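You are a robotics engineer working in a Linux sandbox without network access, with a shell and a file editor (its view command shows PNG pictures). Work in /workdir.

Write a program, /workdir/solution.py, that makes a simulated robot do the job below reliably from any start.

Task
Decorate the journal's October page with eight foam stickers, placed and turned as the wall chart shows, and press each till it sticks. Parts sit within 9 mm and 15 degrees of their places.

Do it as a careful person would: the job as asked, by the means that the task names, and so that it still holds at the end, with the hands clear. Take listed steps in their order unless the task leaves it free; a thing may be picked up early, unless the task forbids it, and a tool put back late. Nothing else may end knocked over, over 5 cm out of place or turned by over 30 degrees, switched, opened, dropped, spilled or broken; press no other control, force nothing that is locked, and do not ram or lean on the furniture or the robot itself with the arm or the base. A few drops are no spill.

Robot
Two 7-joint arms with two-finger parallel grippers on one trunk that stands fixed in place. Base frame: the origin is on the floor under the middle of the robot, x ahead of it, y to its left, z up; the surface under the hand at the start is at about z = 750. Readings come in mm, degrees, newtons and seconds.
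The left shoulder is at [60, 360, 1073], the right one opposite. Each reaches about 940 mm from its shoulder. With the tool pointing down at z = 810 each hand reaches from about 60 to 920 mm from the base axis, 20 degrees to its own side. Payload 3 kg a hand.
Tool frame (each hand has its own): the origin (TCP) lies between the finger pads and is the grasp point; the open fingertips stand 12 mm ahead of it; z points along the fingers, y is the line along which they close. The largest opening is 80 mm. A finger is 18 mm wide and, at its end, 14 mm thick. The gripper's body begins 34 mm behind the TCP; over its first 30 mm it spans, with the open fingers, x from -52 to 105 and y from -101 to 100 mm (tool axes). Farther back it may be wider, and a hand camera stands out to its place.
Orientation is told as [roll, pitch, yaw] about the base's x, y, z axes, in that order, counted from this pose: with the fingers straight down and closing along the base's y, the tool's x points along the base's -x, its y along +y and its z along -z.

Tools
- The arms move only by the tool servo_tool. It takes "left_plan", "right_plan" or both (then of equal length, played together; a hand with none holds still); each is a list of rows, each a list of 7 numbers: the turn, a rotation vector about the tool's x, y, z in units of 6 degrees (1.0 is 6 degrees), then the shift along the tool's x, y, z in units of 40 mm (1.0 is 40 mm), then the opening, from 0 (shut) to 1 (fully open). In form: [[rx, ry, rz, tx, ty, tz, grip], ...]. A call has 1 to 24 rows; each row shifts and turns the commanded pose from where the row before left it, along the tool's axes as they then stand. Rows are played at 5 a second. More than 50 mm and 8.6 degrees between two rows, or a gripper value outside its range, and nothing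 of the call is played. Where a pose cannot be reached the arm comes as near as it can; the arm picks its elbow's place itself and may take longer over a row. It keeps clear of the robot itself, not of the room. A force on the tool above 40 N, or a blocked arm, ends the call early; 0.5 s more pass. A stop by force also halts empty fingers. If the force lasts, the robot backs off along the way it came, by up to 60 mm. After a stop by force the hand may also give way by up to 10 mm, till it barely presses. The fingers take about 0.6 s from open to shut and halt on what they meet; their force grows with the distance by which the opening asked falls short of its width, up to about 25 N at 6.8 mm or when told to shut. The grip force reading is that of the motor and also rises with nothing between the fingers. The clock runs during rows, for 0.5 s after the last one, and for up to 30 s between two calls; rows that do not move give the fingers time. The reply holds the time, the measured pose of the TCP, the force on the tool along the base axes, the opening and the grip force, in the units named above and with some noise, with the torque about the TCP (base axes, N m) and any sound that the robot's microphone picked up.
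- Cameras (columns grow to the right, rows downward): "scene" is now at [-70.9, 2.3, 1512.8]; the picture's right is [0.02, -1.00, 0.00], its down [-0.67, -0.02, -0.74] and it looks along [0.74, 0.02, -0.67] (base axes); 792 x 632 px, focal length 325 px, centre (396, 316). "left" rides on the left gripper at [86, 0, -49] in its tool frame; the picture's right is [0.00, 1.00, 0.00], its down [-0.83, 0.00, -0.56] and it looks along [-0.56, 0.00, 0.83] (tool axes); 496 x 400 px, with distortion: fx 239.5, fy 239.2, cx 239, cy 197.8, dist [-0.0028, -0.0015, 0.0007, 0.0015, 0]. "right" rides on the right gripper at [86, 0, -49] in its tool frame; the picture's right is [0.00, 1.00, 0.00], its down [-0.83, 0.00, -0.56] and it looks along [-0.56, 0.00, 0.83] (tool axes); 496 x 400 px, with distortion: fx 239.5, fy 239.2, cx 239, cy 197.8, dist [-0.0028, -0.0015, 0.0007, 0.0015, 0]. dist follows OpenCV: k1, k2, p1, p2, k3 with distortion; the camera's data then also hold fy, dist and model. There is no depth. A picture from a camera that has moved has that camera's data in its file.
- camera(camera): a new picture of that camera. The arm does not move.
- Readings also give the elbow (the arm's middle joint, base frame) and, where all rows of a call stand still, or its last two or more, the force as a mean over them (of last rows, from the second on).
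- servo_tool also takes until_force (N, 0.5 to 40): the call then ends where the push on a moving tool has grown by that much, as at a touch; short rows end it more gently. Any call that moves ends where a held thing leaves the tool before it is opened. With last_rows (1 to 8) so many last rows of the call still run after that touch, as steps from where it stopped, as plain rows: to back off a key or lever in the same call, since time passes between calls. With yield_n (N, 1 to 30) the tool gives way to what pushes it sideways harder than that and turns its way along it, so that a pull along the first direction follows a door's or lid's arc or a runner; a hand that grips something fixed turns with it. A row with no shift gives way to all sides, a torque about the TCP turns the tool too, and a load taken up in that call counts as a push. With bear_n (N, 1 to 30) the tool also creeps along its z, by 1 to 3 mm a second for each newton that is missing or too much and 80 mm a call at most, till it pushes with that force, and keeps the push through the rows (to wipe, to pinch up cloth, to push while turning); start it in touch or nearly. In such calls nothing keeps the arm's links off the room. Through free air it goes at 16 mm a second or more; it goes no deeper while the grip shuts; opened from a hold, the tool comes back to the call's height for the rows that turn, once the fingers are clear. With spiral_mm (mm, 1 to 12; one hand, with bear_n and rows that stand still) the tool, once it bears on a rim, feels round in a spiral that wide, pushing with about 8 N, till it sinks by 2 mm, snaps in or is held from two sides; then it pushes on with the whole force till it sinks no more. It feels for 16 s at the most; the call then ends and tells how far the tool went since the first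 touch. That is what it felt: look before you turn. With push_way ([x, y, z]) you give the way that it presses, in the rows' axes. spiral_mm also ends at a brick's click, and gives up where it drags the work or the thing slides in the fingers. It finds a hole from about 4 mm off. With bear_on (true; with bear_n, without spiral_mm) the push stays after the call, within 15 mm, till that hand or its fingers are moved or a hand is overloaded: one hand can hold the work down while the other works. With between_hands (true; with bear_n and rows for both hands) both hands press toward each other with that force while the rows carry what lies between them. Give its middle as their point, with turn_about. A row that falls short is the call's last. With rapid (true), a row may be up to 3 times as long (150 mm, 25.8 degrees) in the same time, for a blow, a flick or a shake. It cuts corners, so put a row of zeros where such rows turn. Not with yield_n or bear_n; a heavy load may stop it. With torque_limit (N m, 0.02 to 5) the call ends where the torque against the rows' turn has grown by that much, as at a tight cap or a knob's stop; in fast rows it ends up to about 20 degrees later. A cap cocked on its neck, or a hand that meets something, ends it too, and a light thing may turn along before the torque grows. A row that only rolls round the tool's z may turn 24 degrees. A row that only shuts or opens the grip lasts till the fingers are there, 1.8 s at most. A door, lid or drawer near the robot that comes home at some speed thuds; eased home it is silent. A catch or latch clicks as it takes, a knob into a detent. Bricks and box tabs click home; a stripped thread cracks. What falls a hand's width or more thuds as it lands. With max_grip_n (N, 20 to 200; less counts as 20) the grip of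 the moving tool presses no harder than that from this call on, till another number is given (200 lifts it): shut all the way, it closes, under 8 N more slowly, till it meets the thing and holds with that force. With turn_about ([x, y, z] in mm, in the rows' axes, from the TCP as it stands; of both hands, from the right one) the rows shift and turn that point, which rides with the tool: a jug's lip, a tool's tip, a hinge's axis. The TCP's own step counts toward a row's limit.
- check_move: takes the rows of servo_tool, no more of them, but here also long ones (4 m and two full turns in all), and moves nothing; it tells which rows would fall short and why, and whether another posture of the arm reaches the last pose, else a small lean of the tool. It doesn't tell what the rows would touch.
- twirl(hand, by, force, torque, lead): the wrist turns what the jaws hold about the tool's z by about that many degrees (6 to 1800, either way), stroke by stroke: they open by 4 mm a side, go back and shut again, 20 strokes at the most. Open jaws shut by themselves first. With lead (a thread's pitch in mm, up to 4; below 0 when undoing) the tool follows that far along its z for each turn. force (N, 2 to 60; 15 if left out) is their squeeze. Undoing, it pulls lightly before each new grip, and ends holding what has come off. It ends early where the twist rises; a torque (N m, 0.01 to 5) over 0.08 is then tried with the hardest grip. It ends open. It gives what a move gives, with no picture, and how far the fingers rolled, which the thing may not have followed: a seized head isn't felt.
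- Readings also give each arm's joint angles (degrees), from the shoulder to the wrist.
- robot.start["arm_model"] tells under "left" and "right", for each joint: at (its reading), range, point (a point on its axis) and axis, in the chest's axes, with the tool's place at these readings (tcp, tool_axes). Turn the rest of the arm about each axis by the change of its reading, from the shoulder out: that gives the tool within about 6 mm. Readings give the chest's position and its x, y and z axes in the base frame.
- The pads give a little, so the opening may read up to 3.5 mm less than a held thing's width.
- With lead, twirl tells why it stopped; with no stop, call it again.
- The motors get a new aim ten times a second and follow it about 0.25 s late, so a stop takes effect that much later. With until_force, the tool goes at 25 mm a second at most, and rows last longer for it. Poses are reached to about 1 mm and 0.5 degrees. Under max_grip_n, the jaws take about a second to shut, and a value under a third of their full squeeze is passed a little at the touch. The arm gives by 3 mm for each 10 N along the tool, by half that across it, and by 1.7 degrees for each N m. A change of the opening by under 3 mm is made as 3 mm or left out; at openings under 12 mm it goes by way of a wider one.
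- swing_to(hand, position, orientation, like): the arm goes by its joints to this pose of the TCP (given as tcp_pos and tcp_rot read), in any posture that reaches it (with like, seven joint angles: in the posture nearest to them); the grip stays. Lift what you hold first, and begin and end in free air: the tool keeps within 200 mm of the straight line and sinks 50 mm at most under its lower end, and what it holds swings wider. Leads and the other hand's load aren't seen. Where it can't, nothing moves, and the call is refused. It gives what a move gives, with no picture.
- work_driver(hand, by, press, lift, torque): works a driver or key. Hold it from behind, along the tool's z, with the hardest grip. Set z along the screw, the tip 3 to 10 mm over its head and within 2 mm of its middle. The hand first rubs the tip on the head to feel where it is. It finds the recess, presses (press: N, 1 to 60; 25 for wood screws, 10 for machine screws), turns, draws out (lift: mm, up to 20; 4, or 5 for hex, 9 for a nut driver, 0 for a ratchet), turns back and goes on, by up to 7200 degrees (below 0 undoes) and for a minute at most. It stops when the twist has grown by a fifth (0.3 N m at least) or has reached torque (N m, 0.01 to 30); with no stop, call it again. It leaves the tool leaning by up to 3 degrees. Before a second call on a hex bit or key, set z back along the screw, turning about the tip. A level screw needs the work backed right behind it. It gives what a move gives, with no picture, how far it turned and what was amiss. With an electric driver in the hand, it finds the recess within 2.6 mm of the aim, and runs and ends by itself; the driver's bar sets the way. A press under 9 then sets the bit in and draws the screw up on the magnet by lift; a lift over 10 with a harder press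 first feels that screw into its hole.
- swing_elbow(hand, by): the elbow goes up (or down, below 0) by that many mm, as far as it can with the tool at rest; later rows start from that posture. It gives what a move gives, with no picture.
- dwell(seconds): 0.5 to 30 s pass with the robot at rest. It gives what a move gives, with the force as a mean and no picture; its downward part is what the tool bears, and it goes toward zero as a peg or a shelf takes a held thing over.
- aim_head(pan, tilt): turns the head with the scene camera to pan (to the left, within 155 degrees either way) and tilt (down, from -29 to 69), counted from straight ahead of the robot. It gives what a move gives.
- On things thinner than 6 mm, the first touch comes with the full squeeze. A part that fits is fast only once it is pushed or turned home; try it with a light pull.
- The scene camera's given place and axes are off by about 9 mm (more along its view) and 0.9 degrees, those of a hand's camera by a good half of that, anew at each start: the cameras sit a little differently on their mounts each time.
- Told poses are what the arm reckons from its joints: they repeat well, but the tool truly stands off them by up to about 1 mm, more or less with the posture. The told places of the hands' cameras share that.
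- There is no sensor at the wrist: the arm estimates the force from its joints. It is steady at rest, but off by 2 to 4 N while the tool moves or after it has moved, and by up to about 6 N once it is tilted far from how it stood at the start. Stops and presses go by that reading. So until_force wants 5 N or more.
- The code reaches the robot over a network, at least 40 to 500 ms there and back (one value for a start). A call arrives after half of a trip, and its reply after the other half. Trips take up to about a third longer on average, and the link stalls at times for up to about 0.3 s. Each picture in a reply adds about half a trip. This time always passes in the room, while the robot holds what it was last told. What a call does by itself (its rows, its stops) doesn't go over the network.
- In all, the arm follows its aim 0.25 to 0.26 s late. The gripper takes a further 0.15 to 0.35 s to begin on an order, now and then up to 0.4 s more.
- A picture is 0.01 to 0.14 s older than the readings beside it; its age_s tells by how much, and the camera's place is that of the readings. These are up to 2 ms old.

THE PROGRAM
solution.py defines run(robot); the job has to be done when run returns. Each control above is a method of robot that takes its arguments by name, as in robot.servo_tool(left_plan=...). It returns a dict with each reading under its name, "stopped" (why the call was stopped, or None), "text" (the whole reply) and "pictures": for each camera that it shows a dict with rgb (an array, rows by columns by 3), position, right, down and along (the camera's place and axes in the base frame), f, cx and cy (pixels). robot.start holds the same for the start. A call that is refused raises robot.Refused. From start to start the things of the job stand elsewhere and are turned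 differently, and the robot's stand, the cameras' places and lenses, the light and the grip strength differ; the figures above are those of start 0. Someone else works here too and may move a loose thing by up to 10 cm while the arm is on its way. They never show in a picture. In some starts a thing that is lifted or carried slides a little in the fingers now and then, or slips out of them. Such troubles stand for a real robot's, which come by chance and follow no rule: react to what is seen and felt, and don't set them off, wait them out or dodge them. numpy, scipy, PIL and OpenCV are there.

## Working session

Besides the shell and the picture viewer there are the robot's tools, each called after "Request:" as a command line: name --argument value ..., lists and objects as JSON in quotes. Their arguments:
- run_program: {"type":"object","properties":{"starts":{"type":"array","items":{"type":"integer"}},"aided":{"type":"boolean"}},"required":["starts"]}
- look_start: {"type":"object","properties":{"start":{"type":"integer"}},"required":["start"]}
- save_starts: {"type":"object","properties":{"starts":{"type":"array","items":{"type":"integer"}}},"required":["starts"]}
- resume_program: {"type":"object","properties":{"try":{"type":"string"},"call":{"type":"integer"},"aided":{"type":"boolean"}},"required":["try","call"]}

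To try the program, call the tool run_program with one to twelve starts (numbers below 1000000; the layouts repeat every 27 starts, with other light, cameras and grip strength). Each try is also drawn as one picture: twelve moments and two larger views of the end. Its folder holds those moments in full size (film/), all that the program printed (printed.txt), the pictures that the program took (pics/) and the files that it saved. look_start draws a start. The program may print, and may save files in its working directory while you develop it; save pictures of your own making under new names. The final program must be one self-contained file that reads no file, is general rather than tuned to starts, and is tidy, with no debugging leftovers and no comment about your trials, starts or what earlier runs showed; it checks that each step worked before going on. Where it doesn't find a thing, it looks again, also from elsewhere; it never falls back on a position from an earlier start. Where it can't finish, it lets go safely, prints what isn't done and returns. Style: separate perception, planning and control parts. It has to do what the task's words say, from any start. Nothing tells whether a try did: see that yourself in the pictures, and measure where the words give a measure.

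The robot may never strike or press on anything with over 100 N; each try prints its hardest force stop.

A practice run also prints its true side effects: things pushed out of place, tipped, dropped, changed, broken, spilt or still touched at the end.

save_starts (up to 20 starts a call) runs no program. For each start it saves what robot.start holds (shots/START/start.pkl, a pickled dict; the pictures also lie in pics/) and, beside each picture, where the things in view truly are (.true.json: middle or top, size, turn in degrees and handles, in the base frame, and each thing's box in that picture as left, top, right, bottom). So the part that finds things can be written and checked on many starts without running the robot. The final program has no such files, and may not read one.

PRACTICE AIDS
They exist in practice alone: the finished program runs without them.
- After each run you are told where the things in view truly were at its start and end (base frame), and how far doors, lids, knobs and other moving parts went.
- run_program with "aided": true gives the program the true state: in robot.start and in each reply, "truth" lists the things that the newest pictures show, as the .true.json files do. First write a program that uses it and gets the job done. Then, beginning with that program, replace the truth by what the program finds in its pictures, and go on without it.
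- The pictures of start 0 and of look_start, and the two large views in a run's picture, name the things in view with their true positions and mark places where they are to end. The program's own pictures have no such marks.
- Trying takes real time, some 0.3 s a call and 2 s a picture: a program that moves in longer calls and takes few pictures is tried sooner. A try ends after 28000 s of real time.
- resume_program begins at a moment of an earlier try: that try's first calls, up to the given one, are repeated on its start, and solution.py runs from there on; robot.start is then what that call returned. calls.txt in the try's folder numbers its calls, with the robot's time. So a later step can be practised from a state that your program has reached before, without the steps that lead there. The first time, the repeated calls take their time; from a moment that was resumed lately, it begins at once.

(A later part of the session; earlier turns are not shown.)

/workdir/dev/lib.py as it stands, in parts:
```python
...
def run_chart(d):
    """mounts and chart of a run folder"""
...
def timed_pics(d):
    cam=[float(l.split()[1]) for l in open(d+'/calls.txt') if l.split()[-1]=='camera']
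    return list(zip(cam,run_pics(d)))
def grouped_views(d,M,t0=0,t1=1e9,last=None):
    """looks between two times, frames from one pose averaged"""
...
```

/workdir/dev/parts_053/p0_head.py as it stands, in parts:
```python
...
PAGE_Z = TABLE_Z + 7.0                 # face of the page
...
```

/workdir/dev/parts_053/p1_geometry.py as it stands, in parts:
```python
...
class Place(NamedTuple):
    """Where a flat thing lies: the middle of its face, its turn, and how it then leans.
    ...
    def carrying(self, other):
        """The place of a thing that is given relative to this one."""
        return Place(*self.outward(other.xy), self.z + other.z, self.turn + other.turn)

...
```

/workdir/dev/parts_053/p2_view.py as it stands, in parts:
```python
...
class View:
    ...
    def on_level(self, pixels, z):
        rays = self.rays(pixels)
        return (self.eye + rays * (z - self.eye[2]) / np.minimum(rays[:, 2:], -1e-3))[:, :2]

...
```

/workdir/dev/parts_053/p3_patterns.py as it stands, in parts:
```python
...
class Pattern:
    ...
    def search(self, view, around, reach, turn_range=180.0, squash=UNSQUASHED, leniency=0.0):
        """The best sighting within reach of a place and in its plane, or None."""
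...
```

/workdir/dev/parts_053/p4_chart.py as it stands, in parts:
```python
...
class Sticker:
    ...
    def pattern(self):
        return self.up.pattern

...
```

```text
truly, parts that move: sticker sheet fold turns from 0 (shut) to 70 (open) degrees: 0 at the start, 0 to 0 on the way, 0 at the end; sticker pack end flap turns from 0 (shut) to 178 (open) degrees: -0 at the start, -0 to -0 on the way, -0 at the end; sticker sheet fold turns from 0 (shut) to 70 (open) degrees: -0 at the start, -0 to -0 on the way, -0 at the end; thermal printer power switch slides from 0 (shut) to 10 (open) mm: 0 at the start, 0 to 0 on the way, 0 at the end; sticker sheet fold turns from 0 (shut) to 70 (open) degrees: 0 at the start, 0 to 0 on the way, 0 at the end; thermal printer design dial turns from -45 (shut) to 45 (open) degrees: -0 at the start, -0 to -0 on the way, -0 at the end; thermal printer lid turns from 0 (shut) to 105 (open) degrees: -0 at the start, -0 to -0 on the way, -0 at the end; october page turns from 0 (shut) to 178 (open) degrees: -0 at the start, -0 to -0 on the way, -0 at the end
Done: the sticker for 28 mm from the page's left and 30 mm from its top, off by 0.9 mm and 0 degrees.
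Done: the sticker for 77 mm from the page's left and 24 mm from its top, off by 2.0 mm and 3 degrees.
Done: the sticker for 120 mm from the page's left and 33 mm from its top, off by 0.6 mm and 0 degrees.
Done: the sticker for 119 mm from the page's left and 99 mm from its top, off by 1.8 mm and 0 degrees.
Done: the sticker for 19 mm from the page's left and 135 mm from its top, off by 1.9 mm and 1 degrees.
Done: the sticker for 23 mm from the page's left and 183 mm from its top, off by 1.7 mm and 1 degrees.
Done: the sticker for 68 mm from the page's left and 185 mm from its top, off by 2.8 mm and 2 degrees.
Done: the sticker for 117 mm from the page's left and 180 mm from its top, off by 1.1 mm and 1 degrees.

start 5022: the program ran to its end; ended at 908 s after 450 calls; force stops 0; side effects: none; picture: runs/053_start5022/film.png
truly, at the start (base frame, mm): foam ice cream sticker middle [848.0, -97.0, 780.0], turned -99.0 degrees; foam donut sticker middle [730.0, -22.0, 780.0], turned -99.0 degrees; foam ice lolly sticker middle [789.0, -31.0, 780.0], turned -99.0 degrees; foam macaron sticker middle [856.0, -41.0, 780.0], turned -99.0 degrees; foam cupcake sticker middle [713.0, -133.0, 780.0], turned -99.0 degrees; foam cheesecake sticker middle [781.0, -86.0, 780.0], turned -99.0 degrees; foam chocolate cake sticker middle [772.0, -142.0, 780.0], turned -99.0 degrees; foam strawberry sticker middle [721.0, -78.0, 780.0], turned -99.0 degrees; thermal printer power switch middle [625.0, -299.0, 805.0], slid to 0.0 (shut 0.0, open 10.0); print key middle [627.0, -280.0, 802.0], slid to -0.0 (shut 0.0, open 2.0); thermal printer design dial middle [629.0, -252.0, 807.0], turned to -0.0 degrees (shut -45.0, open 45.0); thermal printer lid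 middle [699.0, -280.0, 805.0], turned to -0.0 degrees (shut 0.0, open 105.0); magenta gel pen cap middle [658.0, 103.0, 885.0], turned 67.0 degrees; grey fineliner cap middle [704.0, 147.0, 879.0], turned 170.0 degrees; pink highlighter cap middle [675.0, 135.0, 866.0], turned 77.0 degrees; thermal printer middle [642.0, -280.0, 778.0], turned -90.0 degrees
truly, at the end (base frame, mm): foam ice cream sticker middle [679.0, 269.0, 759.0], turned -80.0 degrees; foam donut sticker middle [688.0, 224.0, 759.0], turned -93.0 degrees; foam ice lolly sticker middle [681.0, 182.0, 759.0], turned -113.0 degrees; foam macaron sticker middle [612.0, 181.0, 759.0], turned -90.0 degrees; foam cupcake sticker middle [530.0, 275.0, 759.0], turned -69.0 degrees; foam cheesecake sticker middle [521.0, 233.0, 759.0], turned -89.0 degrees; foam chocolate cake sticker middle [532.0, 185.0, 759.0], turned -110.0 degrees; foam strawberry sticker middle [575.0, 279.0, 759.0], turned -91.0 degrees; cupcake sticker middle [558.0, 548.0, 762.0], turned -94.0 degrees; donut sticker middle [606.0, 541.0, 759.0], turned -94.0 degrees; cheesecake sticker middle [557.0, 518.0, 762.0], turned -94.0 degrees; washi tape roll middle [535.0, 618.0, 757.0], turned -20.0 degrees; sticker pack middle [633.0, 509.0, 757.0], turned -94.0 degrees; sticker book cover middle [570.0, 495.0, 757.0], turned to -0.0 degrees (shut 0.0, open 175.0); macaron sticker middle [563.0, 479.0, 761.0], turned -91.0 degrees; ice cream sticker middle [617.0, 486.0, 758.0], turned -94.0 degrees
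truly, parts that move: thermal printer power switch slides from 0 (shut) to 10 (open) mm: 0 at the start, 0 to 0 on the way, 0 at the end; print key slides from 0 (shut) to 2 (open) mm: -0 at the start, -0 to -0 on the way, -0 at the end; thermal printer design dial turns from -45 (shut) to 45 (open) degrees: -0 at the start, -0 to -0 on the way, -0 at the end; thermal printer lid turns from 0 (shut) to 105 (open) degrees: -0 at the start, -0 to -0 on the way, -0 at the end; sticker sheet fold turns from 0 (shut) to 70 (open) degrees: 0 at the start, 0 to 0 on the way, 0 at the end; sticker pack end flap turns from 0 (shut) to 178 (open) degrees: -0 at the start, -0 to -0 on the way, -0 at the end; sticker sheet fold turns from 0 (shut) to 70 (open) degrees: -0 at the start, -0 to -0 on the way, -0 at the end; sticker sheet fold turns from 0 (shut) to 70 (open) degrees: 0 at the start, 0 to 0 on the way, 0 at the end
Done: the sticker for 28 mm from the page's left and 30 mm from its top, off by 1.1 mm and 0 degrees.
Done: the sticker for 76 mm from the page's left and 24 mm from its top, off by 0.6 mm and 3 degrees.
Done: the sticker for 120 mm from the page's left and 33 mm from its top, off by 1.7 mm and 3 degrees.
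Done: the sticker for 119 mm from the page's left and 99 mm from its top, off by 1.8 mm and 0 degrees.
Done: the sticker for 19 mm from the page's left and 136 mm from its top, off by 2.1 mm and 1 degrees.
Done: the sticker for 23 mm from the page's left and 183 mm from its top, off by 1.0 mm and 1 degrees.
Done: the sticker for 68 mm from the page's left and 185 mm from its top, off by 4.3 mm and 1 degrees.
Done: the sticker for 117 mm from the page's left and 180 mm from its top, off by 1.4 mm and 1 degrees.
```

View /workdir/runs/053_start5022/film.png

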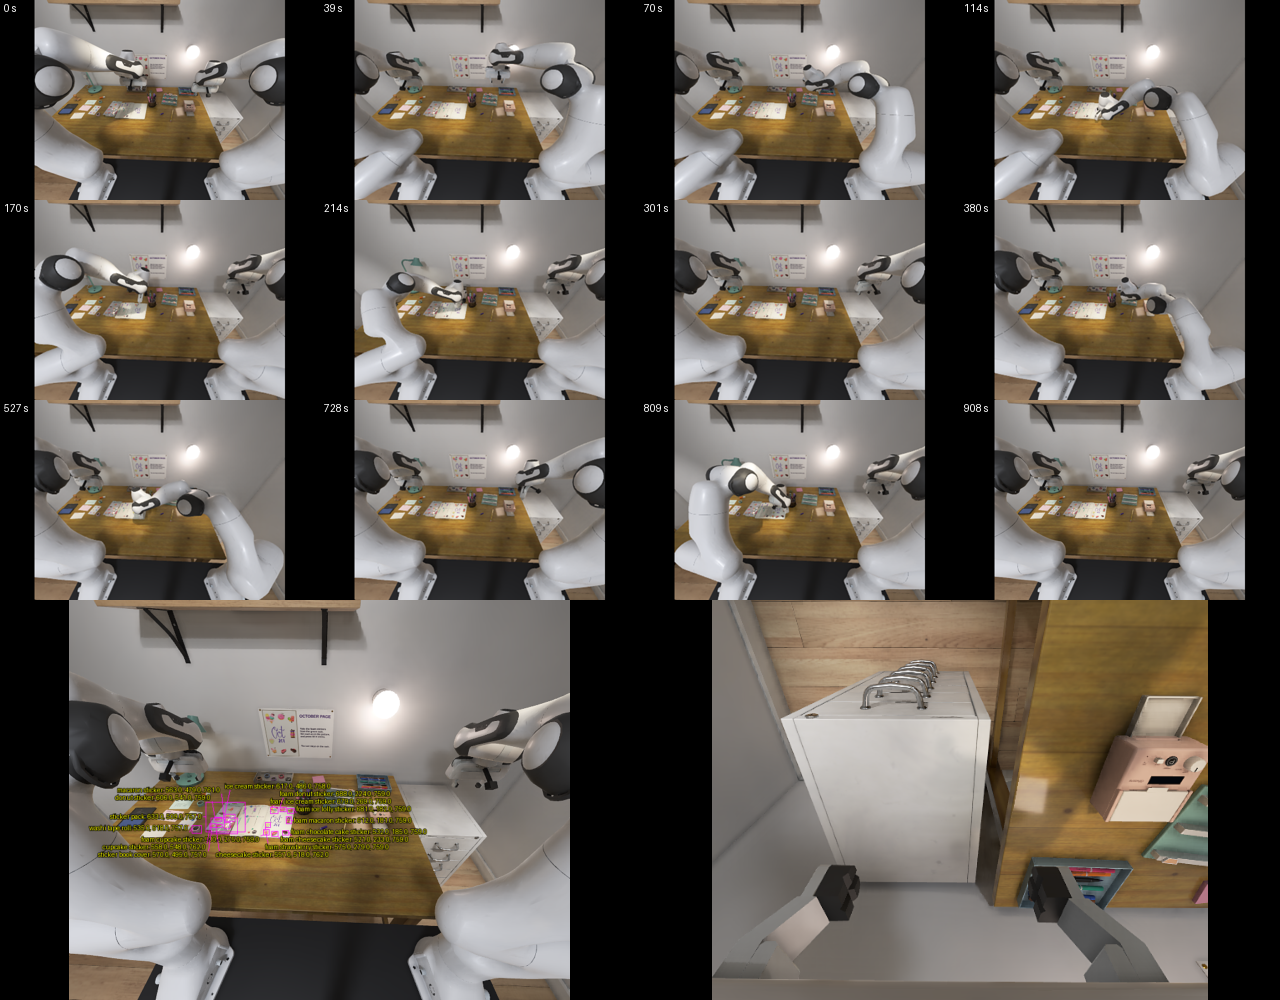

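```bash
cd /workdir && sed -n 60,75p runs/053_start5006/calls.txt; cat > dev/hunts.py <<'EOF'
import sys,glob,json,os
for d in sorted(glob.glob('/workdir/runs/%s_start*'%sys.argv[1])):
    L=[l.split() for l in open(d+'/calls.txt') if l.split() and l.split()[0].rstrip(':').isdigit()]
    dbl=[(int(a[0].rstrip(':')),float(a[1])) for a,b in zip(L,L[1:]) if a[-1]==b[-1]=='camera' and float(a[1])>80]
    print(os.path.basename(d),len(L),[(c,round(t)) for c,t in dbl])
EOF
python3 dev/hunts.py 053; python3 dev/hunts.py 052
```

```text
60 93.8 s servo_tool
61 99.2 s servo_tool
62 102.6 s servo_tool
63 102.7 s camera
64 105.6 s servo_tool
65 105.7 s camera
66 107.1 s servo_tool
67 109.2 s servo_tool
68 111.6 s servo_tool
69 113.0 s servo_tool
70 115.1 s servo_tool
71 116.3 s servo_tool
72 118.5 s servo_tool
73 121.5 s servo_tool
74 121.5 s camera
75 127.5 s servo_tool
053_start5006 591 [(258, 496), (263, 508), (266, 510), (269, 515), (272, 517), (580, 1077), (583, 1080), (586, 1082)]
053_start5012 500 []
053_start5013 500 [(340, 783), (343, 787), (346, 790), (375, 854), (378, 858), (381, 861), (489, 1064), (492, 1068), (495, 1071)]
053_start5014 479 []
053_start5015 494 [(483, 931), (486, 934), (489, 936)]
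053_start5016 460 [(208, 442), (211, 450), (214, 453)]
053_start5017 528 [(158, 312), (161, 317), (164, 319)]
053_start5018 504 [(308, 592), (311, 595), (314, 597)]
053_start5019 505 [(224, 472), (227, 476), (230, 478), (249, 516), (252, 520), (255, 522)]
053_start5020 509 [(312, 659), (315, 662), (318, 665), (498, 997), (501, 1000), (504, 1003)]
053_start5021 488 []
053_start5022 450 []
052_start5000 511 [(500, 915), (503, 918), (506, 920)]
052_start5001 528 [(420, 874), (423, 878), (426, 880)]
052_start5002 459 [(448, 886), (451, 889), (454, 891)]
052_start5003 443 []
052_start5004 490 [(379, 865), (382, 869), (385, 872)]
052_start5005 435 [(423, 847), (426, 850), (429, 853)]
052_start5006 423 [(62, 100), (65, 110), (68, 112), (88, 157), (91, 161), (94, 164), (97, 169), (100, 171), (103, 175), (106, 177), (109, 182), (112, 192), (115, 194), (269, 500), (272, 504), (275, 506)]
052_start5007 747 [(154, 278), (157, 283), (160, 285), (184, 332), (187, 340), (190, 341), (405, 756), (408, 759), (411, 761), (428, 799), (431, 803), (434, 805), (456, 848), (459, 851), (462, 853), (479, 887), (482, 893), (485, 895), (600, 1079), (603, 1083), (606, 1085), (734, 1281), (737, 1284), (740, 1286)]
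052_start5008 525 [(513, 965), (516, 968), (519, 970)]
052_start5009 555 [(272, 510), (275, 513), (278, 516), (298, 550), (301, 554), (304, 556)]
052_start5010 474 []
052_start5011 476 [(465, 973), (468, 977), (471, 980)]
```

```bash
cd /workdir && cat > dev/t_insp.py <<'EOF'
exec(open('/workdir/dev/lib.py').read())
tiles=[]
for run,t in (('053_start5015',931),('053_start5013',1064),('053_start5020',997),('053_start5006',1077),('052_start5000',915),('052_start5005',847)):
    d='/workdir/runs/'+run; M,(st,lett)=run_chart(d)
    V=grouped_views(d,M,t-8,t+8)
    v=[v for v in V if v.t<t-.6][-1]
    page=lett.search(v,Place(*v.on_level([v.lens[:2,2]],PAGE_Z)[0],PAGE_Z,0),100,20).place
    for w in [v]+[w for w in V if w.t>t-.6]:
        print(run,'%.1f'%w.t,w.file[-9:],np.round(w.pose),[ '%.2f'%s.score if (s:=k.pattern.search(w,page.carrying(k.goal),10,30,leniency=.6)) else None for k in st])
    tiles.append(cv2.imread(v.file))
print(st[0].pattern.least_score)
cv2.imwrite('/workdir/view/insp.png',np.vstack([np.hstack(tiles[:3]),np.hstack(tiles[3:])]))
EOF
python3 dev/t_insp.py
```

```text
053_start5015 928.7 _left.png [612. 201. 923. -79.  15.] ['1.00', '0.99', '0.99', '0.99', '0.99', '0.99', None, '0.94']Traceback (most recent call last):
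  File "/workdir/dev/t_insp.py", line 9, in <module>
    print(run,'%.1f'%w.t,w.file[-9:],np.round(w.pose),[ '%.2f'%s.score if (s:=k.pattern.search(w,page.carrying(k.goal),10,30,leniency=.6)) else None for k in st])
                                              ^^^^^^
AttributeError: 'View' object has no attribute 'pose'
```

View /workdir/view/insp.png

```text
The path /workdir/view/insp.png does not exist. Please provide a valid path.
```

```bash
cd /workdir && sed -i 's/np.round(w.pose)/np.round(w.eye)/' dev/t_insp.py && python3 dev/t_insp.py; grep -n "def plan_view" -A32 parts/p6_planning.py; grep -n "def aimed_poses" -A14 parts/p6_planning.py
```

```text
053_start5015 928.7 _left.png [601. 267. 989.] ['1.00', '0.99', '0.99', '0.99', '0.99', '0.99', None, '0.94']
053_start5015 931.1 _left.png [ 520.  272. 1008.] ['0.99', '0.98', '0.98', '0.98', '0.99', '0.99', '0.99', '0.98']
053_start5015 934.1 _left.png [522. 258. 926.] ['0.99', '0.99', '0.99', '0.99', '0.98', '0.99', '0.99', '0.99']
053_start5015 936.1 _left.png [561. 265. 927.] ['1.00', '0.99', '0.98', '0.99', '0.98', '0.99', '0.99', '0.99']
053_start5015 938.3 _left.png [601. 268. 989.] ['1.00', '0.99', '0.99', '0.99', '0.99', '0.99', None, '0.95']
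053_start5013 1061.2 _left.png [598. 267. 984.] ['1.00', '0.99', '0.99', '0.99', '0.99', '0.99', '0.74', '0.94']
053_start5013 1064.6 _left.png [ 516.  274. 1004.] ['0.99', '0.98', '0.98', '0.98', '0.99', '0.99', '0.99', '0.97']
053_start5013 1068.5 _left.png [519. 259. 929.] ['1.00', '1.00', '0.99', '0.98', '0.99', '0.99', '0.99', '0.99']
053_start5013 1071.7 _left.png [559. 268. 929.] ['1.00', '1.00', '0.98', '0.99', '0.99', '0.99', '0.99', '0.99']
053_start5020 994.2 _left.png [597. 275. 987.] ['0.99', '0.98', '0.99', '0.98', '0.96', '0.99', '0.59', '0.92']
053_start5020 997.1 _left.png [ 517.  279. 1008.] ['0.99', '0.98', '0.98', '0.97', '0.97', '0.99', '0.97', '0.94']
053_start5020 1000.6 _left.png [519. 265. 925.] ['0.99', '0.99', '0.98', '0.98', '0.97', '0.99', '0.98', '0.97']
053_start5020 1003.2 _left.png [559. 273. 926.] ['0.99', '0.99', '0.97', '0.98', '0.97', '0.99', '0.98', '0.96']
053_start5006 1074.7 _left.png [595. 220. 989.] ['1.00', '0.99', '0.99', '0.99', '0.99', '0.99', None, '0.96']
053_start5006 1077.1 _left.png [ 513.  226. 1008.] ['0.99', '0.98', '0.98', '0.98', '0.99', '0.99', '0.99', '0.96']
053_start5006 1079.9 _left.png [515. 213. 935.] ['1.00', '0.99', '0.99', '0.98', '0.99', '0.99', '0.99', '0.99']
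053_start5006 1081.7 _left.png [555. 222. 935.] ['1.00', '1.00', '0.98', '0.99', '0.99', '0.99', '0.97', '0.97']
053_start5006 1083.9 _left.png [594. 221. 989.] ['1.00', '0.99', '0.99', '0.99', '0.99', '0.97', None, '0.97']
052_start5000 912.5 _left.png [601. 172. 997.] ['1.00', '0.99', '0.99', '0.99', '0.99', '0.98', None, '0.97']
052_start5000 914.9 _left.png [ 519.  177. 1017.] ['0.99', '0.98', '0.98', '0.98', '0.99', '0.99', '0.99', '0.97']
052_start5000 917.9 _left.png [521. 161. 935.] ['1.00', '1.00', '0.99', '0.99', '0.99', '0.99', '0.99', '0.99']
052_start5000 919.9 _left.png [560. 169. 935.] ['1.00', '1.00', '0.99', '0.99', '0.99', '0.99', '0.99', '0.99']
052_start5000 922.1 _left.png [601. 172. 997.] ['1.00', '0.99', '0.99', '0.99', '0.99', '0.98', None, '0.96']
052_start5005 844.2 _left.png [604. 377. 995.] ['1.00', '0.99', '0.99', '0.98', '0.98', '0.99', None, '0.95']
052_start5005 847.2 _left.png [ 524.  380. 1015.] ['0.99', '0.98', '0.98', '0.98', '0.98', '0.99', '0.98', '0.94']
052_start5005 850.8 _left.png [525. 364. 934.] ['1.00', '1.00', '0.99', '0.99', '0.98', '0.99', '0.99', '0.98']
052_start5005 853.2 _left.png [565. 369. 934.] ['1.00', '1.00', '0.99', '0.99', '0.98', '0.99', '0.99', '0.97']
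0.75
212:def plan_view(hand, target, distance, obstacles, like, steadiness=0.3):
213-    """Cost and pose of a steep, clear view of a point, turned not far from a given pose."""
214-    yaws = like[3] + np.arange(-180.0, 180.0, 15.0)
215-    tilts = np.r_[like[4], np.arange(-15.0, 31.0, 10.0)]
216-    farther = np.array([1.0, 1.2, 1.45])
217-    poses = np.concatenate([aimed_poses(target, distance * by, yaws, tilts) for by in farther])
218-    poses = within_twist(hand, poses)
219-    cost = pose_costs(hand, poses, obstacles, travel_clearances)
220-    cost += np.repeat(4.0 * (farther - 1), len(poses) // len(farther))
221-    cost += ((CAMERA_SLANT - 9.0 - poses[:, 4]) / 30) ** 2
222-    cost += steadiness * np.abs(poses[:, 3:] - like[3:]) @ [1 / 60, 1 / 20]
223-    eyes = poses[:, :3] + tool_axes(poses) @ CAMERA_AT
224-    sight_lines = target + np.linspace(0.25, 0.95, 12)[:, None, None] * (eyes - target)
225-    cost += 3.0 * np.clip(1.0 - obstacles.gap(sight_lines).min(0) / 15.0, 0.0, 1.0)
226-    cost[poses[:, 2] < target[2] + 50] = np.inf
227-    return cost.min(), poses[cost.argmin()]
228-
229-
230-# ---------------------------------------------------------------------------------------------
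231-# Planning: how the fingers meet a sticker
232-# ---------------------------------------------------------------------------------------------
233-
234-PICK_PLAY = 4.5      # between a finger that comes down and the sticker beside it
235-RELEASE_PLAY = 2.0   # the same when the finger leaves
236-SQUASH = 6.0         # the most by which the opening asked falls short of a sticker's width
237-DEPTHS = (0.0, 2.5, 5.0, 7.5)     # of the fingertips under a sticker that they take
238-LIFTS = (0.0, THICKNESS + 1.0)    # of fingertips that let go: on the page, or over neighbours
239-PAD_SWELL = 1.5      # by which a pad stands out behind its tip, where deep grips hold
240-POOR_HOLD = 20.0     # the cost of a grip that the sticker will hardly stay in
241-TABLE_COST = 8.0     # of laying a sticker down off the page
242-HANDING_DEPTH = 5.0  # of the fingertips that take a sticker from the other hand
243-
244-# A contact: the TCP's place and the hand's yaw in the sticker's axes, the hand's tilt, how deep
203:def aimed_poses(target, distance, yaws, tilts):
204-    """Poses whose camera has the target at this distance, in the part that no finger hides."""
205-    poses = np.pad(grid(yaws, tilts).reshape(-1, 2), ((0, 0), (3, 0)))
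206-    slant = np.radians(CAMERA_SLANT - 9.0 - poses[:, 4])
207-    sight = np.c_[heading(poses[:, 3]) * np.sin(slant)[:, None], -np.cos(slant)]
208-    poses[:, :3] = target - distance * sight - tool_axes(poses) @ CAMERA_AT
209-    return poses
210-
211-
212-def plan_view(hand, target, distance, obstacles, like, steadiness=0.3):
213-    """Cost and pose of a steep, clear view of a point, turned not far from a given pose."""
214-    yaws = like[3] + np.arange(-180.0, 180.0, 15.0)
215-    tilts = np.r_[like[4], np.arange(-15.0, 31.0, 10.0)]
216-    farther = np.array([1.0, 1.2, 1.45])
217-    poses = np.concatenate([aimed_poses(target, distance * by, yaws, tilts) for by in farther])
```

View /workdir/view/insp.png

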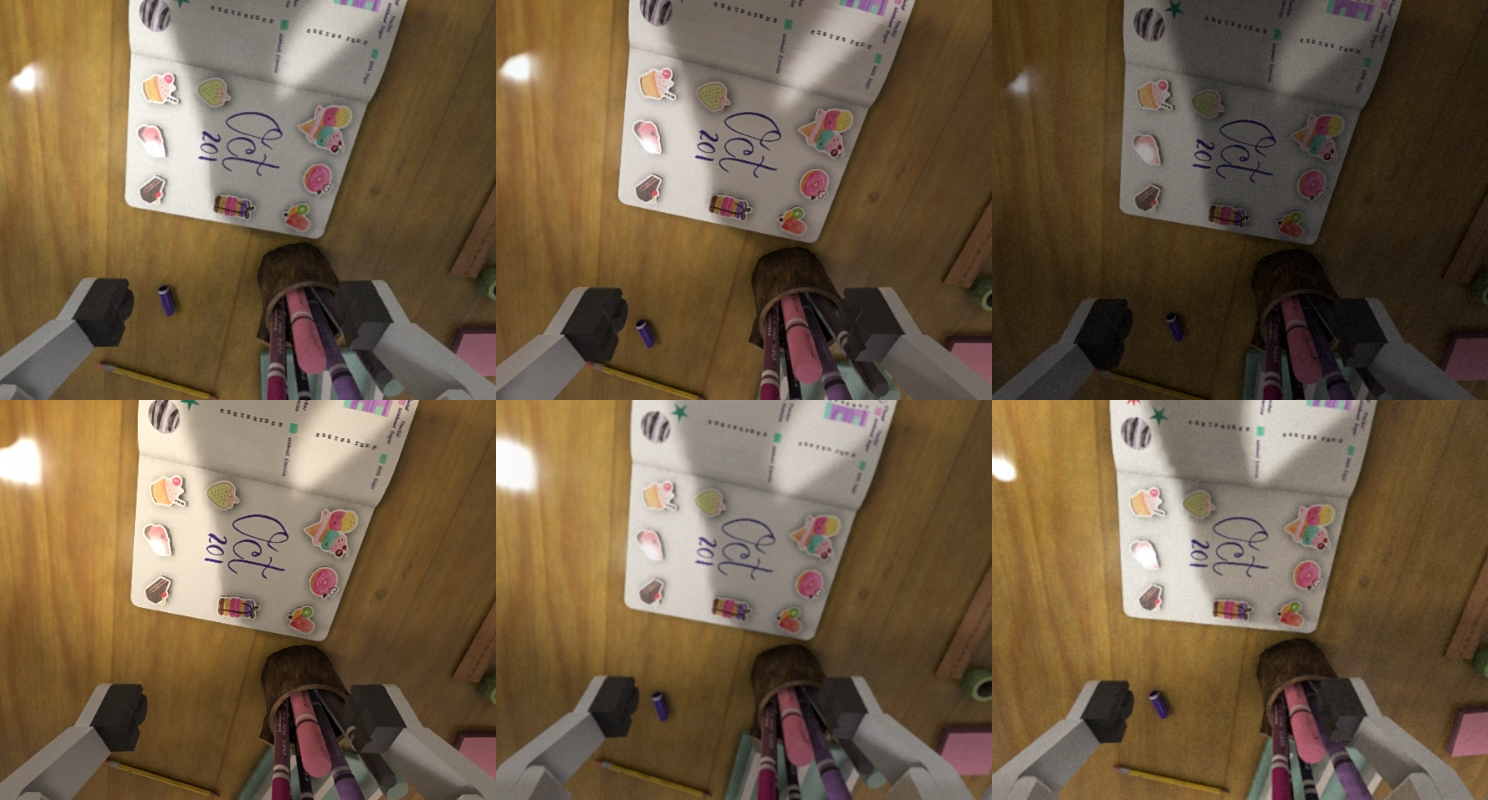

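```bash
cd /workdir && cat > dev/t_hunts.py <<'EOF'
exec(open('/workdir/dev/lib.py').read())
rows=[]
for a in sys.argv[1:]:
    run,t=a.split(':'); t=float(t); P=timed_pics('/workdir/runs/'+run)
    i=min(range(len(P)),key=lambda j:abs(P[j][0]-t+.3))
    while i+1<len(P) and P[i+1][0]-P[i][0]>1.2: i-=1
    tiles=[]
    for j in (i-2,i-1,i+2):
        im=cv2.imread(P[j][1]); im=np.uint8(255*(im/255.)**.75); cv2.putText(im,'%s %.0f'%(run[-4:],P[j][0]),(5,25),0,.8,(0,255,255),2); tiles.append(cv2.resize(im,None,fx=.62,fy=.62,interpolation=cv2.INTER_AREA))
    rows.append(np.hstack(tiles))
if len(rows)%2: rows.append(0*rows[0])
cv2.imwrite('/workdir/view/hunts.png',np.vstack([np.hstack(rows[i:i+2]) for i in range(0,len(rows),2)]))
EOF
python3 dev/t_hunts.py 053_start5006:496 053_start5013:783 053_start5013:854 053_start5016:442 053_start5017:312 053_start5018:592 053_start5019:472 053_start5019:516 053_start5020:659
```

```text
(no output)
```

View /workdir/view/hunts.png

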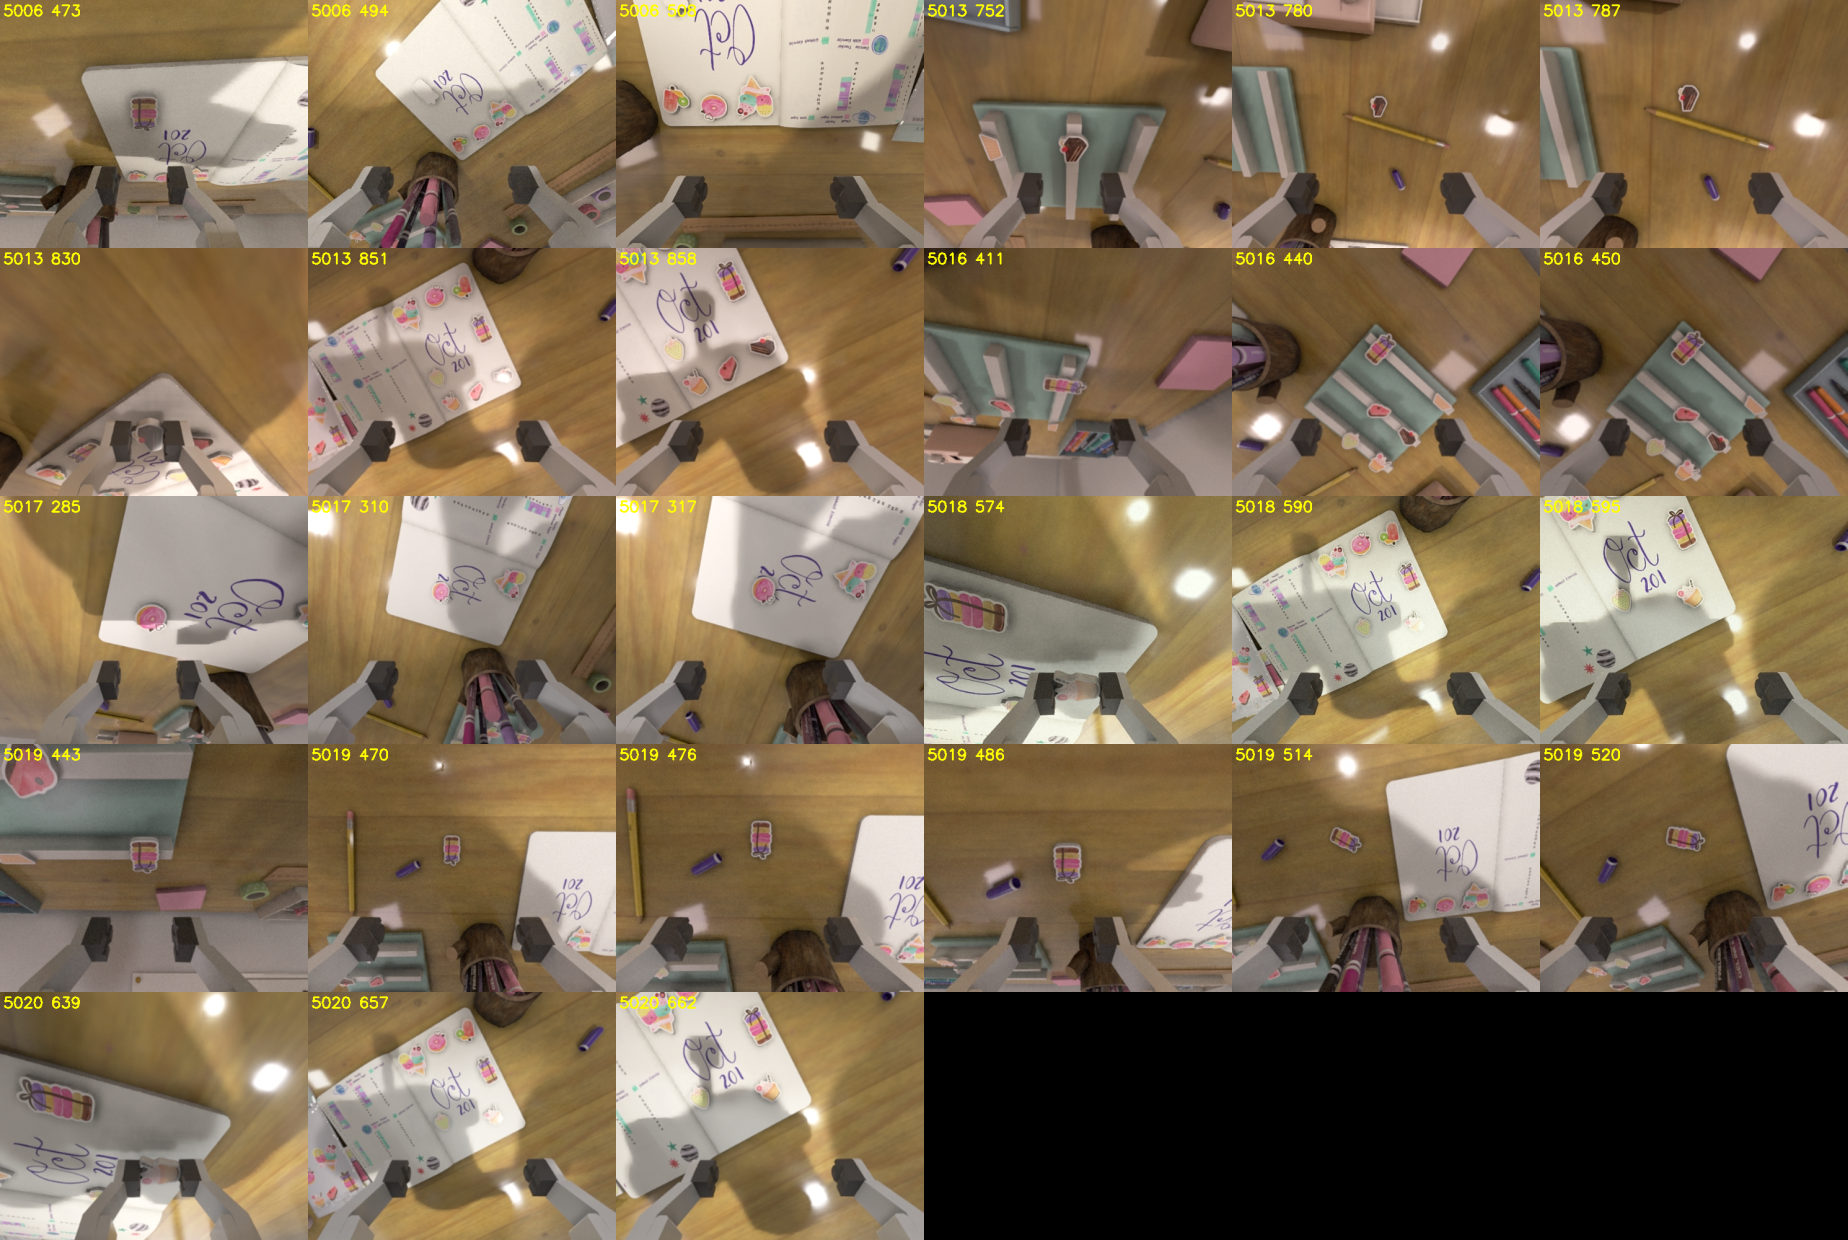

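```bash
cd /workdir && python3 - <<'EOF'
exec(open('/workdir/dev/lib.py').read())
P=[(t,f) for t,f in timed_pics('/workdir/runs/053_start5006') if 512<t<640]
keep=[p for p,q in zip(P,P[1:]+[(1e9,0)]) if q[0]-p[0]>1.2][:8]
T=[]
for t,f in keep:
    im=cv2.imread(f); im=np.uint8(255*(im/255.)**.8); cv2.putText(im,'%.0f %s'%(t,f[-9:-4]),(5,25),0,.8,(0,255,255),2); T.append(cv2.resize(im,None,fx=.6,fy=.6,interpolation=cv2.INTER_AREA))
T+=[0*T[0]]*(8-len(T))
cv2.imwrite('/workdir/view/h5006.png',np.vstack([np.hstack(T[:4]),np.hstack(T[4:])]))
EOF
cmp solution.py dev/solution_053.py && echo same; grep -n -i -E "truth|debug|trial|open\(|pickle|imwrite|todo|earlier run|start [0-9]" solution.py; grep -n "print(" solution.py; sed -n 1,62p solution.py
```

```text
same
331:        trial, errors = view.with_mount(mount), []
334:            errors.extend(np.diag(trial.pixels(view.from_tool(points))) - seen)
2356:                print(f"Done: {sticker.name}, off by {distance:.1f} mm and {turn:.0f} degrees.")
2359:                print(f"Not done: {sticker.name}: {trouble}.")
2368:        print(f"The job was given up: {failure}.")
2372:        print(f"The hands couldn't be parked: {failure}.")
"""Decorate the journal's October page with foam stickers, as the wall chart shows.

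The chart is read with a hand camera: it gives the look, outline and place of every sticker
and the lettering by which the page is recognised. Each sticker is then found, gripped by its
edges, laid on the page and measured there. When all lie right, each is pressed with a felt force.
A sticker that gets lost is looked for; if it lies face down, it is turned from hand to hand.

Lengths are in mm, angles in degrees, forces in N; places are in the base frame unless said
otherwise. The parts of this file: geometry, perception, planning, control, and the job.
"""

from collections import Counter, defaultdict
from contextlib import suppress
from dataclasses import dataclass
from functools import cached_property, lru_cache
from itertools import chain, product
from typing import NamedTuple

import cv2
import numpy as np
from scipy import ndimage
from scipy.optimize import least_squares
from scipy.spatial import cKDTree
from scipy.spatial.transform import Rotation

HANDS = ("left", "right")
STICKER_COUNT = 8

# The things of the job.
TABLE_Z = 750.0
PAGE_SIZE = np.array([210.0, 140.0])   # from bottom to top, and across
PAGE_Z = TABLE_Z + 7.0                 # face of the page
RAIL_Z = TABLE_Z + 28.0                # top of the rack's rails
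RAIL_WIDTH = 12.0
RACK_FLOOR_Z = TABLE_Z + 10.0
RACK_HALF_SIZE = 86.0
THICKNESS = 4.0                        # of a sticker
BORDER = 1.5                           # white rim of a sticker around what is seen of its print

# The gripper, in tool axes.
FULL_OPENING = 80.0
TIP_REACH = 12.0                       # fingertips ahead of the TCP
FINGER_HALF_WIDTH = 9.0
FINGER_THICKNESS = 14.0
PAD_HEIGHT = 22.0
CAMERA_AT = np.array([86.0, 0.0, -49.2])
CAMERA_SLANT = 34.2                    # between the camera's view and the fingers


class Failure(Exception):
    """A step could not be done; the text says why."""


class OutOfReach(Failure):
    """An arm could not get to a pose, though it met nothing."""


class Impasse(Failure):
    """There is no use in trying the step again before something else has changed."""


# ---------------------------------------------------------------------------------------------
```

View /workdir/view/h5006.png

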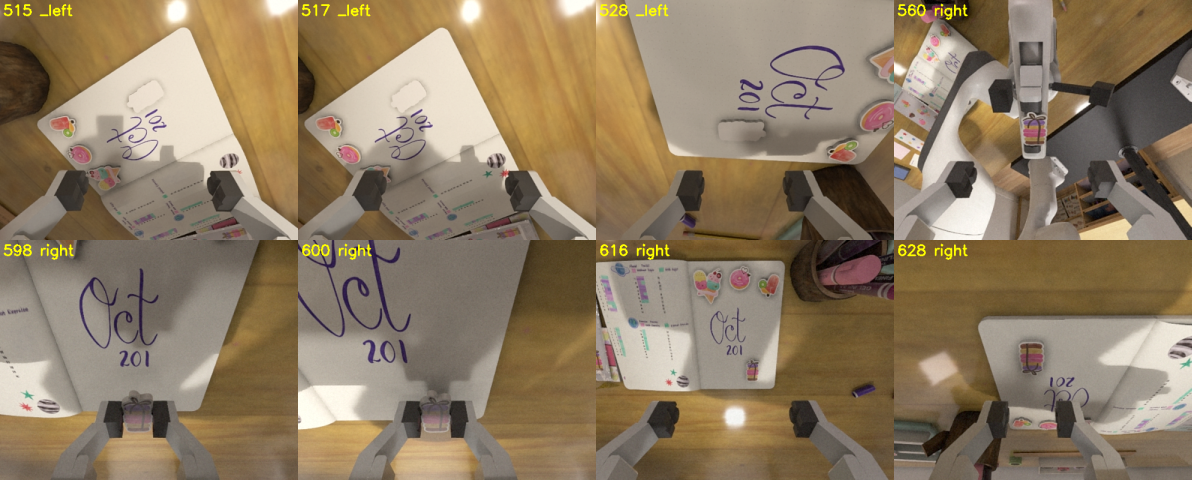

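Request:
run_program --starts '[5023,5024,5025,5026,5027,5028,5029,5030,5031,5032,5033,5034]' --aided false

```text
start 5023: the program ran to its end; ended at 878 s after 456 calls; force stops 0; side effects: none; picture: runs/054_start5023/film.png
truly, at the start (base frame, mm): foam ice cream sticker middle [853.0, -78.0, 780.0], turned -92.0 degrees; foam donut sticker middle [727.0, -18.0, 780.0], turned -92.0 degrees; foam ice lolly sticker middle [787.0, -20.0, 780.0], turned -92.0 degrees; foam macaron sticker middle [855.0, -22.0, 780.0], turned -92.0 degrees; foam cupcake sticker middle [722.0, -130.0, 780.0], turned -92.0 degrees; foam cheesecake sticker middle [785.0, -76.0, 780.0], turned -92.0 degrees; foam chocolate cake sticker middle [782.0, -132.0, 780.0], turned -92.0 degrees; foam strawberry sticker middle [725.0, -74.0, 780.0], turned -92.0 degrees; magenta gel pen cap middle [658.0, 103.0, 885.0], turned 67.0 degrees; pink highlighter cap middle [675.0, 135.0, 866.0], turned 77.0 degrees; grey fineliner cap middle [704.0, 147.0, 879.0], turned 170.0 degrees; black fineliner cap middle [669.0, 79.0, 879.0], turned 64.0 degrees; striped planet sticker middle [521.0, 329.0, 766.0], turned -90.0 degrees; thermal printer power switch middle [625.0, -299.0, 805.0], slid to 0.0 (shut 0.0, open 10.0); slim teal star sticker middle [540.0, 343.0, 766.0], turned -90.0 degrees; tracker page fold middle [606.0, 317.0, 764.0], turned to 0.0 degrees (shut 0.0, open 60.0)
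truly, at the end (base frame, mm): foam ice cream sticker middle [680.0, 271.0, 759.0], turned -80.0 degrees; foam donut sticker middle [689.0, 226.0, 759.0], turned -93.0 degrees; foam ice lolly sticker middle [683.0, 183.0, 759.0], turned -108.0 degrees; foam macaron sticker middle [616.0, 180.0, 759.0], turned -90.0 degrees; foam cupcake sticker middle [531.0, 276.0, 759.0], turned -69.0 degrees; foam cheesecake sticker middle [527.0, 231.0, 759.0], turned -88.0 degrees; foam chocolate cake sticker middle [532.0, 182.0, 759.0], turned -111.0 degrees; foam strawberry sticker middle [577.0, 282.0, 759.0], turned -89.0 degrees; cupcake sticker middle [558.0, 548.0, 762.0], turned -94.0 degrees; donut sticker middle [606.0, 541.0, 759.0], turned -94.0 degrees; cheesecake sticker middle [557.0, 518.0, 762.0], turned -94.0 degrees; washi tape roll middle [535.0, 618.0, 757.0], turned -20.0 degrees; chocolate cake sticker middle [646.0, 540.0, 757.0], turned -94.0 degrees; sticker pack middle [633.0, 509.0, 757.0], turned -94.0 degrees; sticker book cover middle [570.0, 495.0, 757.0], turned to -0.0 degrees (shut 0.0, open 175.0); macaron sticker middle [563.0, 479.0, 761.0], turned -91.0 degrees
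truly, parts that move: thermal printer power switch slides from 0 (shut) to 10 (open) mm: 0 at the start, 0 to 0 on the way, 0 at the end; tracker page fold turns from 0 (shut) to 60 (open) degrees: 0 at the start, 0 to 0.2 on the way, 0.2 at the end; sticker sheet fold turns from 0 (shut) to 70 (open) degrees: 0 at the start, 0 to 0 on the way, 0 at the end; sticker pack end flap turns from 0 (shut) to 178 (open) degrees: -0 at the start, -0 to -0 on the way, -0 at the end; sticker sheet fold turns from 0 (shut) to 70 (open) degrees: -0 at the start, -0 to -0 on the way, -0 at the end; print key slides from 0 (shut) to 2 (open) mm: -0 at the start, -0 to -0 on the way, -0 at the end; sticker sheet fold turns from 0 (shut) to 70 (open) degrees: 0 at the start, 0 to 0 on the way, 0 at the end; thermal printer design dial turns from -45 (shut) to 45 (open) degrees: -0 at the start, -0 to -0 on the way, -0 at the end
Done: the sticker for 28 mm from the page's left and 30 mm from its top, off by 1.1 mm and 0 degrees.
Done: the sticker for 77 mm from the page's left and 24 mm from its top, off by 2.3 mm and 4 degrees.
Done: the sticker for 120 mm from the page's left and 33 mm from its top, off by 1.3 mm and 2 degrees.
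Done: the sticker for 119 mm from the page's left and 99 mm from its top, off by 1.2 mm and 0 degrees.
Done: the sticker for 19 mm from the page's left and 136 mm from its top, off by 1.6 mm and 0 degrees.
Done: the sticker for 23 mm from the page's left and 183 mm from its top, off by 0.7 mm and 0 degrees.
Done: the sticker for 68 mm from the page's left and 185 mm from its top, off by 0.3 mm and 1 degrees.
Done: the sticker for 117 mm from the page's left and 180 mm from its top, off by 2.7 mm and 1 degrees.

start 5024: the program ran to its end; ended at 1023 s after 507 calls; force stops 0; side effects: none; picture: runs/054_start5024/film.png
truly, at the start (base frame, mm): foam ice cream sticker middle [832.0, -176.0, 780.0], turned -91.0 degrees; foam donut sticker middle [705.0, -117.0, 780.0], turned -91.0 degrees; foam ice lolly sticker middle [765.0, -118.0, 780.0], turned -91.0 degrees; foam macaron sticker middle [833.0, -120.0, 780.0], turned -91.0 degrees; foam cupcake sticker middle [702.0, -229.0, 780.0], turned -91.0 degrees; foam cheesecake sticker middle [763.0, -174.0, 780.0], turned -91.0 degrees; foam chocolate cake sticker middle [762.0, -230.0, 780.0], turned -91.0 degrees; foam strawberry sticker middle [703.0, -173.0, 780.0], turned -91.0 degrees; magenta gel pen cap middle [658.0, 3.0, 885.0], turned 67.0 degrees; pink highlighter cap middle [675.0, 35.0, 866.0], turned 77.0 degrees; grey fineliner cap middle [704.0, 47.0, 879.0], turned 170.0 degrees; black fineliner cap middle [669.0, -21.0, 879.0], turned 64.0 degrees; mint highlighter cap middle [728.0, 25.0, 866.0], turned 119.0 degrees; blue fineliner cap middle [693.0, -32.0, 879.0], turned 82.0 degrees; magenta gel pen middle [668.0, 4.0, 827.0], turned 67.0 degrees; pink highlighter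 middle [680.0, 28.0, 818.0], turned 77.0 degrees
truly, at the end (base frame, mm): foam ice cream sticker middle [679.0, 171.0, 759.0], turned -76.0 degrees; foam donut sticker middle [691.0, 123.0, 759.0], turned -89.0 degrees; foam ice lolly sticker middle [682.0, 82.0, 759.0], turned -110.0 degrees; foam macaron sticker middle [613.0, 80.0, 759.0], turned -84.0 degrees; foam cupcake sticker middle [531.0, 174.0, 759.0], turned -69.0 degrees; foam cheesecake sticker middle [526.0, 130.0, 759.0], turned -88.0 degrees; foam chocolate cake sticker middle [533.0, 83.0, 759.0], turned -109.0 degrees; foam strawberry sticker middle [577.0, 180.0, 759.0], turned -90.0 degrees; star sticker sheet middle [600.0, 590.0, 750.0], turned -97.0 degrees; washi tape roll middle [535.0, 518.0, 757.0], turned -20.0 degrees; thermal printer power switch middle [625.0, -399.0, 805.0], slid to 0.0 (shut 0.0, open 10.0); cupcake sticker middle [558.0, 448.0, 762.0], turned -94.0 degrees; print key middle [627.0, -380.0, 802.0], slid to -0.0 (shut 0.0, open 2.0); donut sticker middle [606.0, 441.0, 759.0], turned -94.0 degrees; washi tape roll middle [715.0, 585.0, 757.0], turned -90.0 degrees; chocolate cake sticker middle [646.0, 440.0, 757.0], turned -94.0 degrees
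truly, parts that move: sticker pack end flap turns from 0 (shut) to 178 (open) degrees: -0 at the start, -0 to -0 on the way, -0 at the end; thermal printer power switch slides from 0 (shut) to 10 (open) mm: 0 at the start, 0 to 0 on the way, 0 at the end; print key slides from 0 (shut) to 2 (open) mm: -0 at the start, -0 to -0 on the way, -0 at the end; thermal printer design dial turns from -45 (shut) to 45 (open) degrees: -0 at the start, -0 to -0 on the way, -0 at the end; thermal printer lid turns from 0 (shut) to 105 (open) degrees: -0 at the start, -0 to -0 on the way, -0 at the end; tracker page fold turns from 0 (shut) to 60 (open) degrees: -0.6 at the start, -0.7 to -0.6 on the way, -0.7 at the end; tracker page fold turns from 0 (shut) to 60 (open) degrees: 0 at the start, 0 to 0 on the way, 0 at the end; tracker page fold turns from 0 (shut) to 60 (open) degrees: 0 at the start, 0 to 0.3 on the way, 0.3 at the end
Done: the sticker for 28 mm from the page's left and 30 mm from its top, off by 2.4 mm and 3 degrees.
Done: the sticker for 76 mm from the page's left and 24 mm from its top, off by 2.3 mm and 0 degrees.
Done: the sticker for 120 mm from the page's left and 33 mm from its top, off by 1.0 mm and 1 degrees.
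Done: the sticker for 119 mm from the page's left and 99 mm from its top, off by 2.6 mm and 5 degrees.
Done: the sticker for 19 mm from the page's left and 135 mm from its top, off by 1.1 mm and 0 degrees.
Done: the sticker for 23 mm from the page's left and 183 mm from its top, off by 0.2 mm and 0 degrees.
Done: the sticker for 68 mm from the page's left and 185 mm from its top, off by 0.8 mm and 1 degrees.
Done: the sticker for 117 mm from the page's left and 180 mm from its top, off by 0.1 mm and 1 degrees.

start 5025: the program ran to its end; ended at 921 s after 476 calls; force stops 0; side effects: none; picture: runs/054_start5025/film.png
truly, at the start (base frame, mm): foam ice cream sticker middle [881.0, -170.0, 780.0], turned -90.0 degrees; foam donut sticker middle [752.0, -114.0, 780.0], turned -90.0 degrees; foam ice lolly sticker middle [812.0, -114.0, 780.0], turned -90.0 degrees; foam macaron sticker middle [880.0, -114.0, 780.0], turned -90.0 degrees; foam cupcake sticker middle [753.0, -226.0, 780.0], turned -90.0 degrees; foam cheesecake sticker middle [813.0, -170.0, 780.0], turned -90.0 degrees; foam chocolate cake sticker middle [813.0, -226.0, 780.0], turned -90.0 degrees; foam strawberry sticker middle [753.0, -170.0, 780.0], turned -90.0 degrees; grey fineliner cap middle [704.0, 47.0, 879.0], turned 170.0 degrees; pink highlighter cap middle [675.0, 35.0, 866.0], turned 77.0 degrees; magenta gel pen cap middle [658.0, 3.0, 885.0], turned 67.0 degrees; mint highlighter cap middle [728.0, 25.0, 866.0], turned 119.0 degrees; tracker page fold middle [606.0, 217.0, 764.0], turned to 0.0 degrees (shut 0.0, open 60.0); tracker page fold middle [606.0, 241.0, 766.0], turned to -0.6 degrees (shut 0.0, open 60.0); tracker page middle [606.0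, 205.0, 761.0], turned to -0.3 degrees (shut 0.0, open 124.0); grey fineliner middle [703.0, 38.0, 824.0], turned 170.0 degrees
truly, at the end (base frame, mm): foam ice cream sticker middle [680.0, 169.0, 759.0], turned -80.0 degrees; foam donut sticker middle [690.0, 125.0, 759.0], turned -85.0 degrees; foam ice lolly sticker middle [681.0, 81.0, 759.0], turned -115.0 degrees; foam macaron sticker middle [613.0, 80.0, 759.0], turned -86.0 degrees; foam cupcake sticker middle [530.0, 175.0, 759.0], turned -71.0 degrees; foam cheesecake sticker middle [527.0, 130.0, 759.0], turned -88.0 degrees; foam chocolate cake sticker middle [532.0, 82.0, 759.0], turned -112.0 degrees; foam strawberry sticker middle [576.0, 180.0, 759.0], turned -89.0 degrees; star sticker sheet middle [600.0, 590.0, 750.0], turned -97.0 degrees; washi tape roll middle [535.0, 518.0, 757.0], turned -20.0 degrees; thermal printer power switch middle [625.0, -399.0, 805.0], slid to 0.0 (shut 0.0, open 10.0); cupcake sticker middle [558.0, 448.0, 762.0], turned -94.0 degrees; print key middle [627.0, -380.0, 802.0], slid to -0.0 (shut 0.0, open 2.0); donut sticker middle [606.0, 441.0, 759.0], turned -94.0 degrees; washi tape roll middle [715.0, 585.0, 757.0], turned -90.0 degrees; chocolate cake sticker middle [646.0, 441.0, 757.0], turned -94.0 degrees
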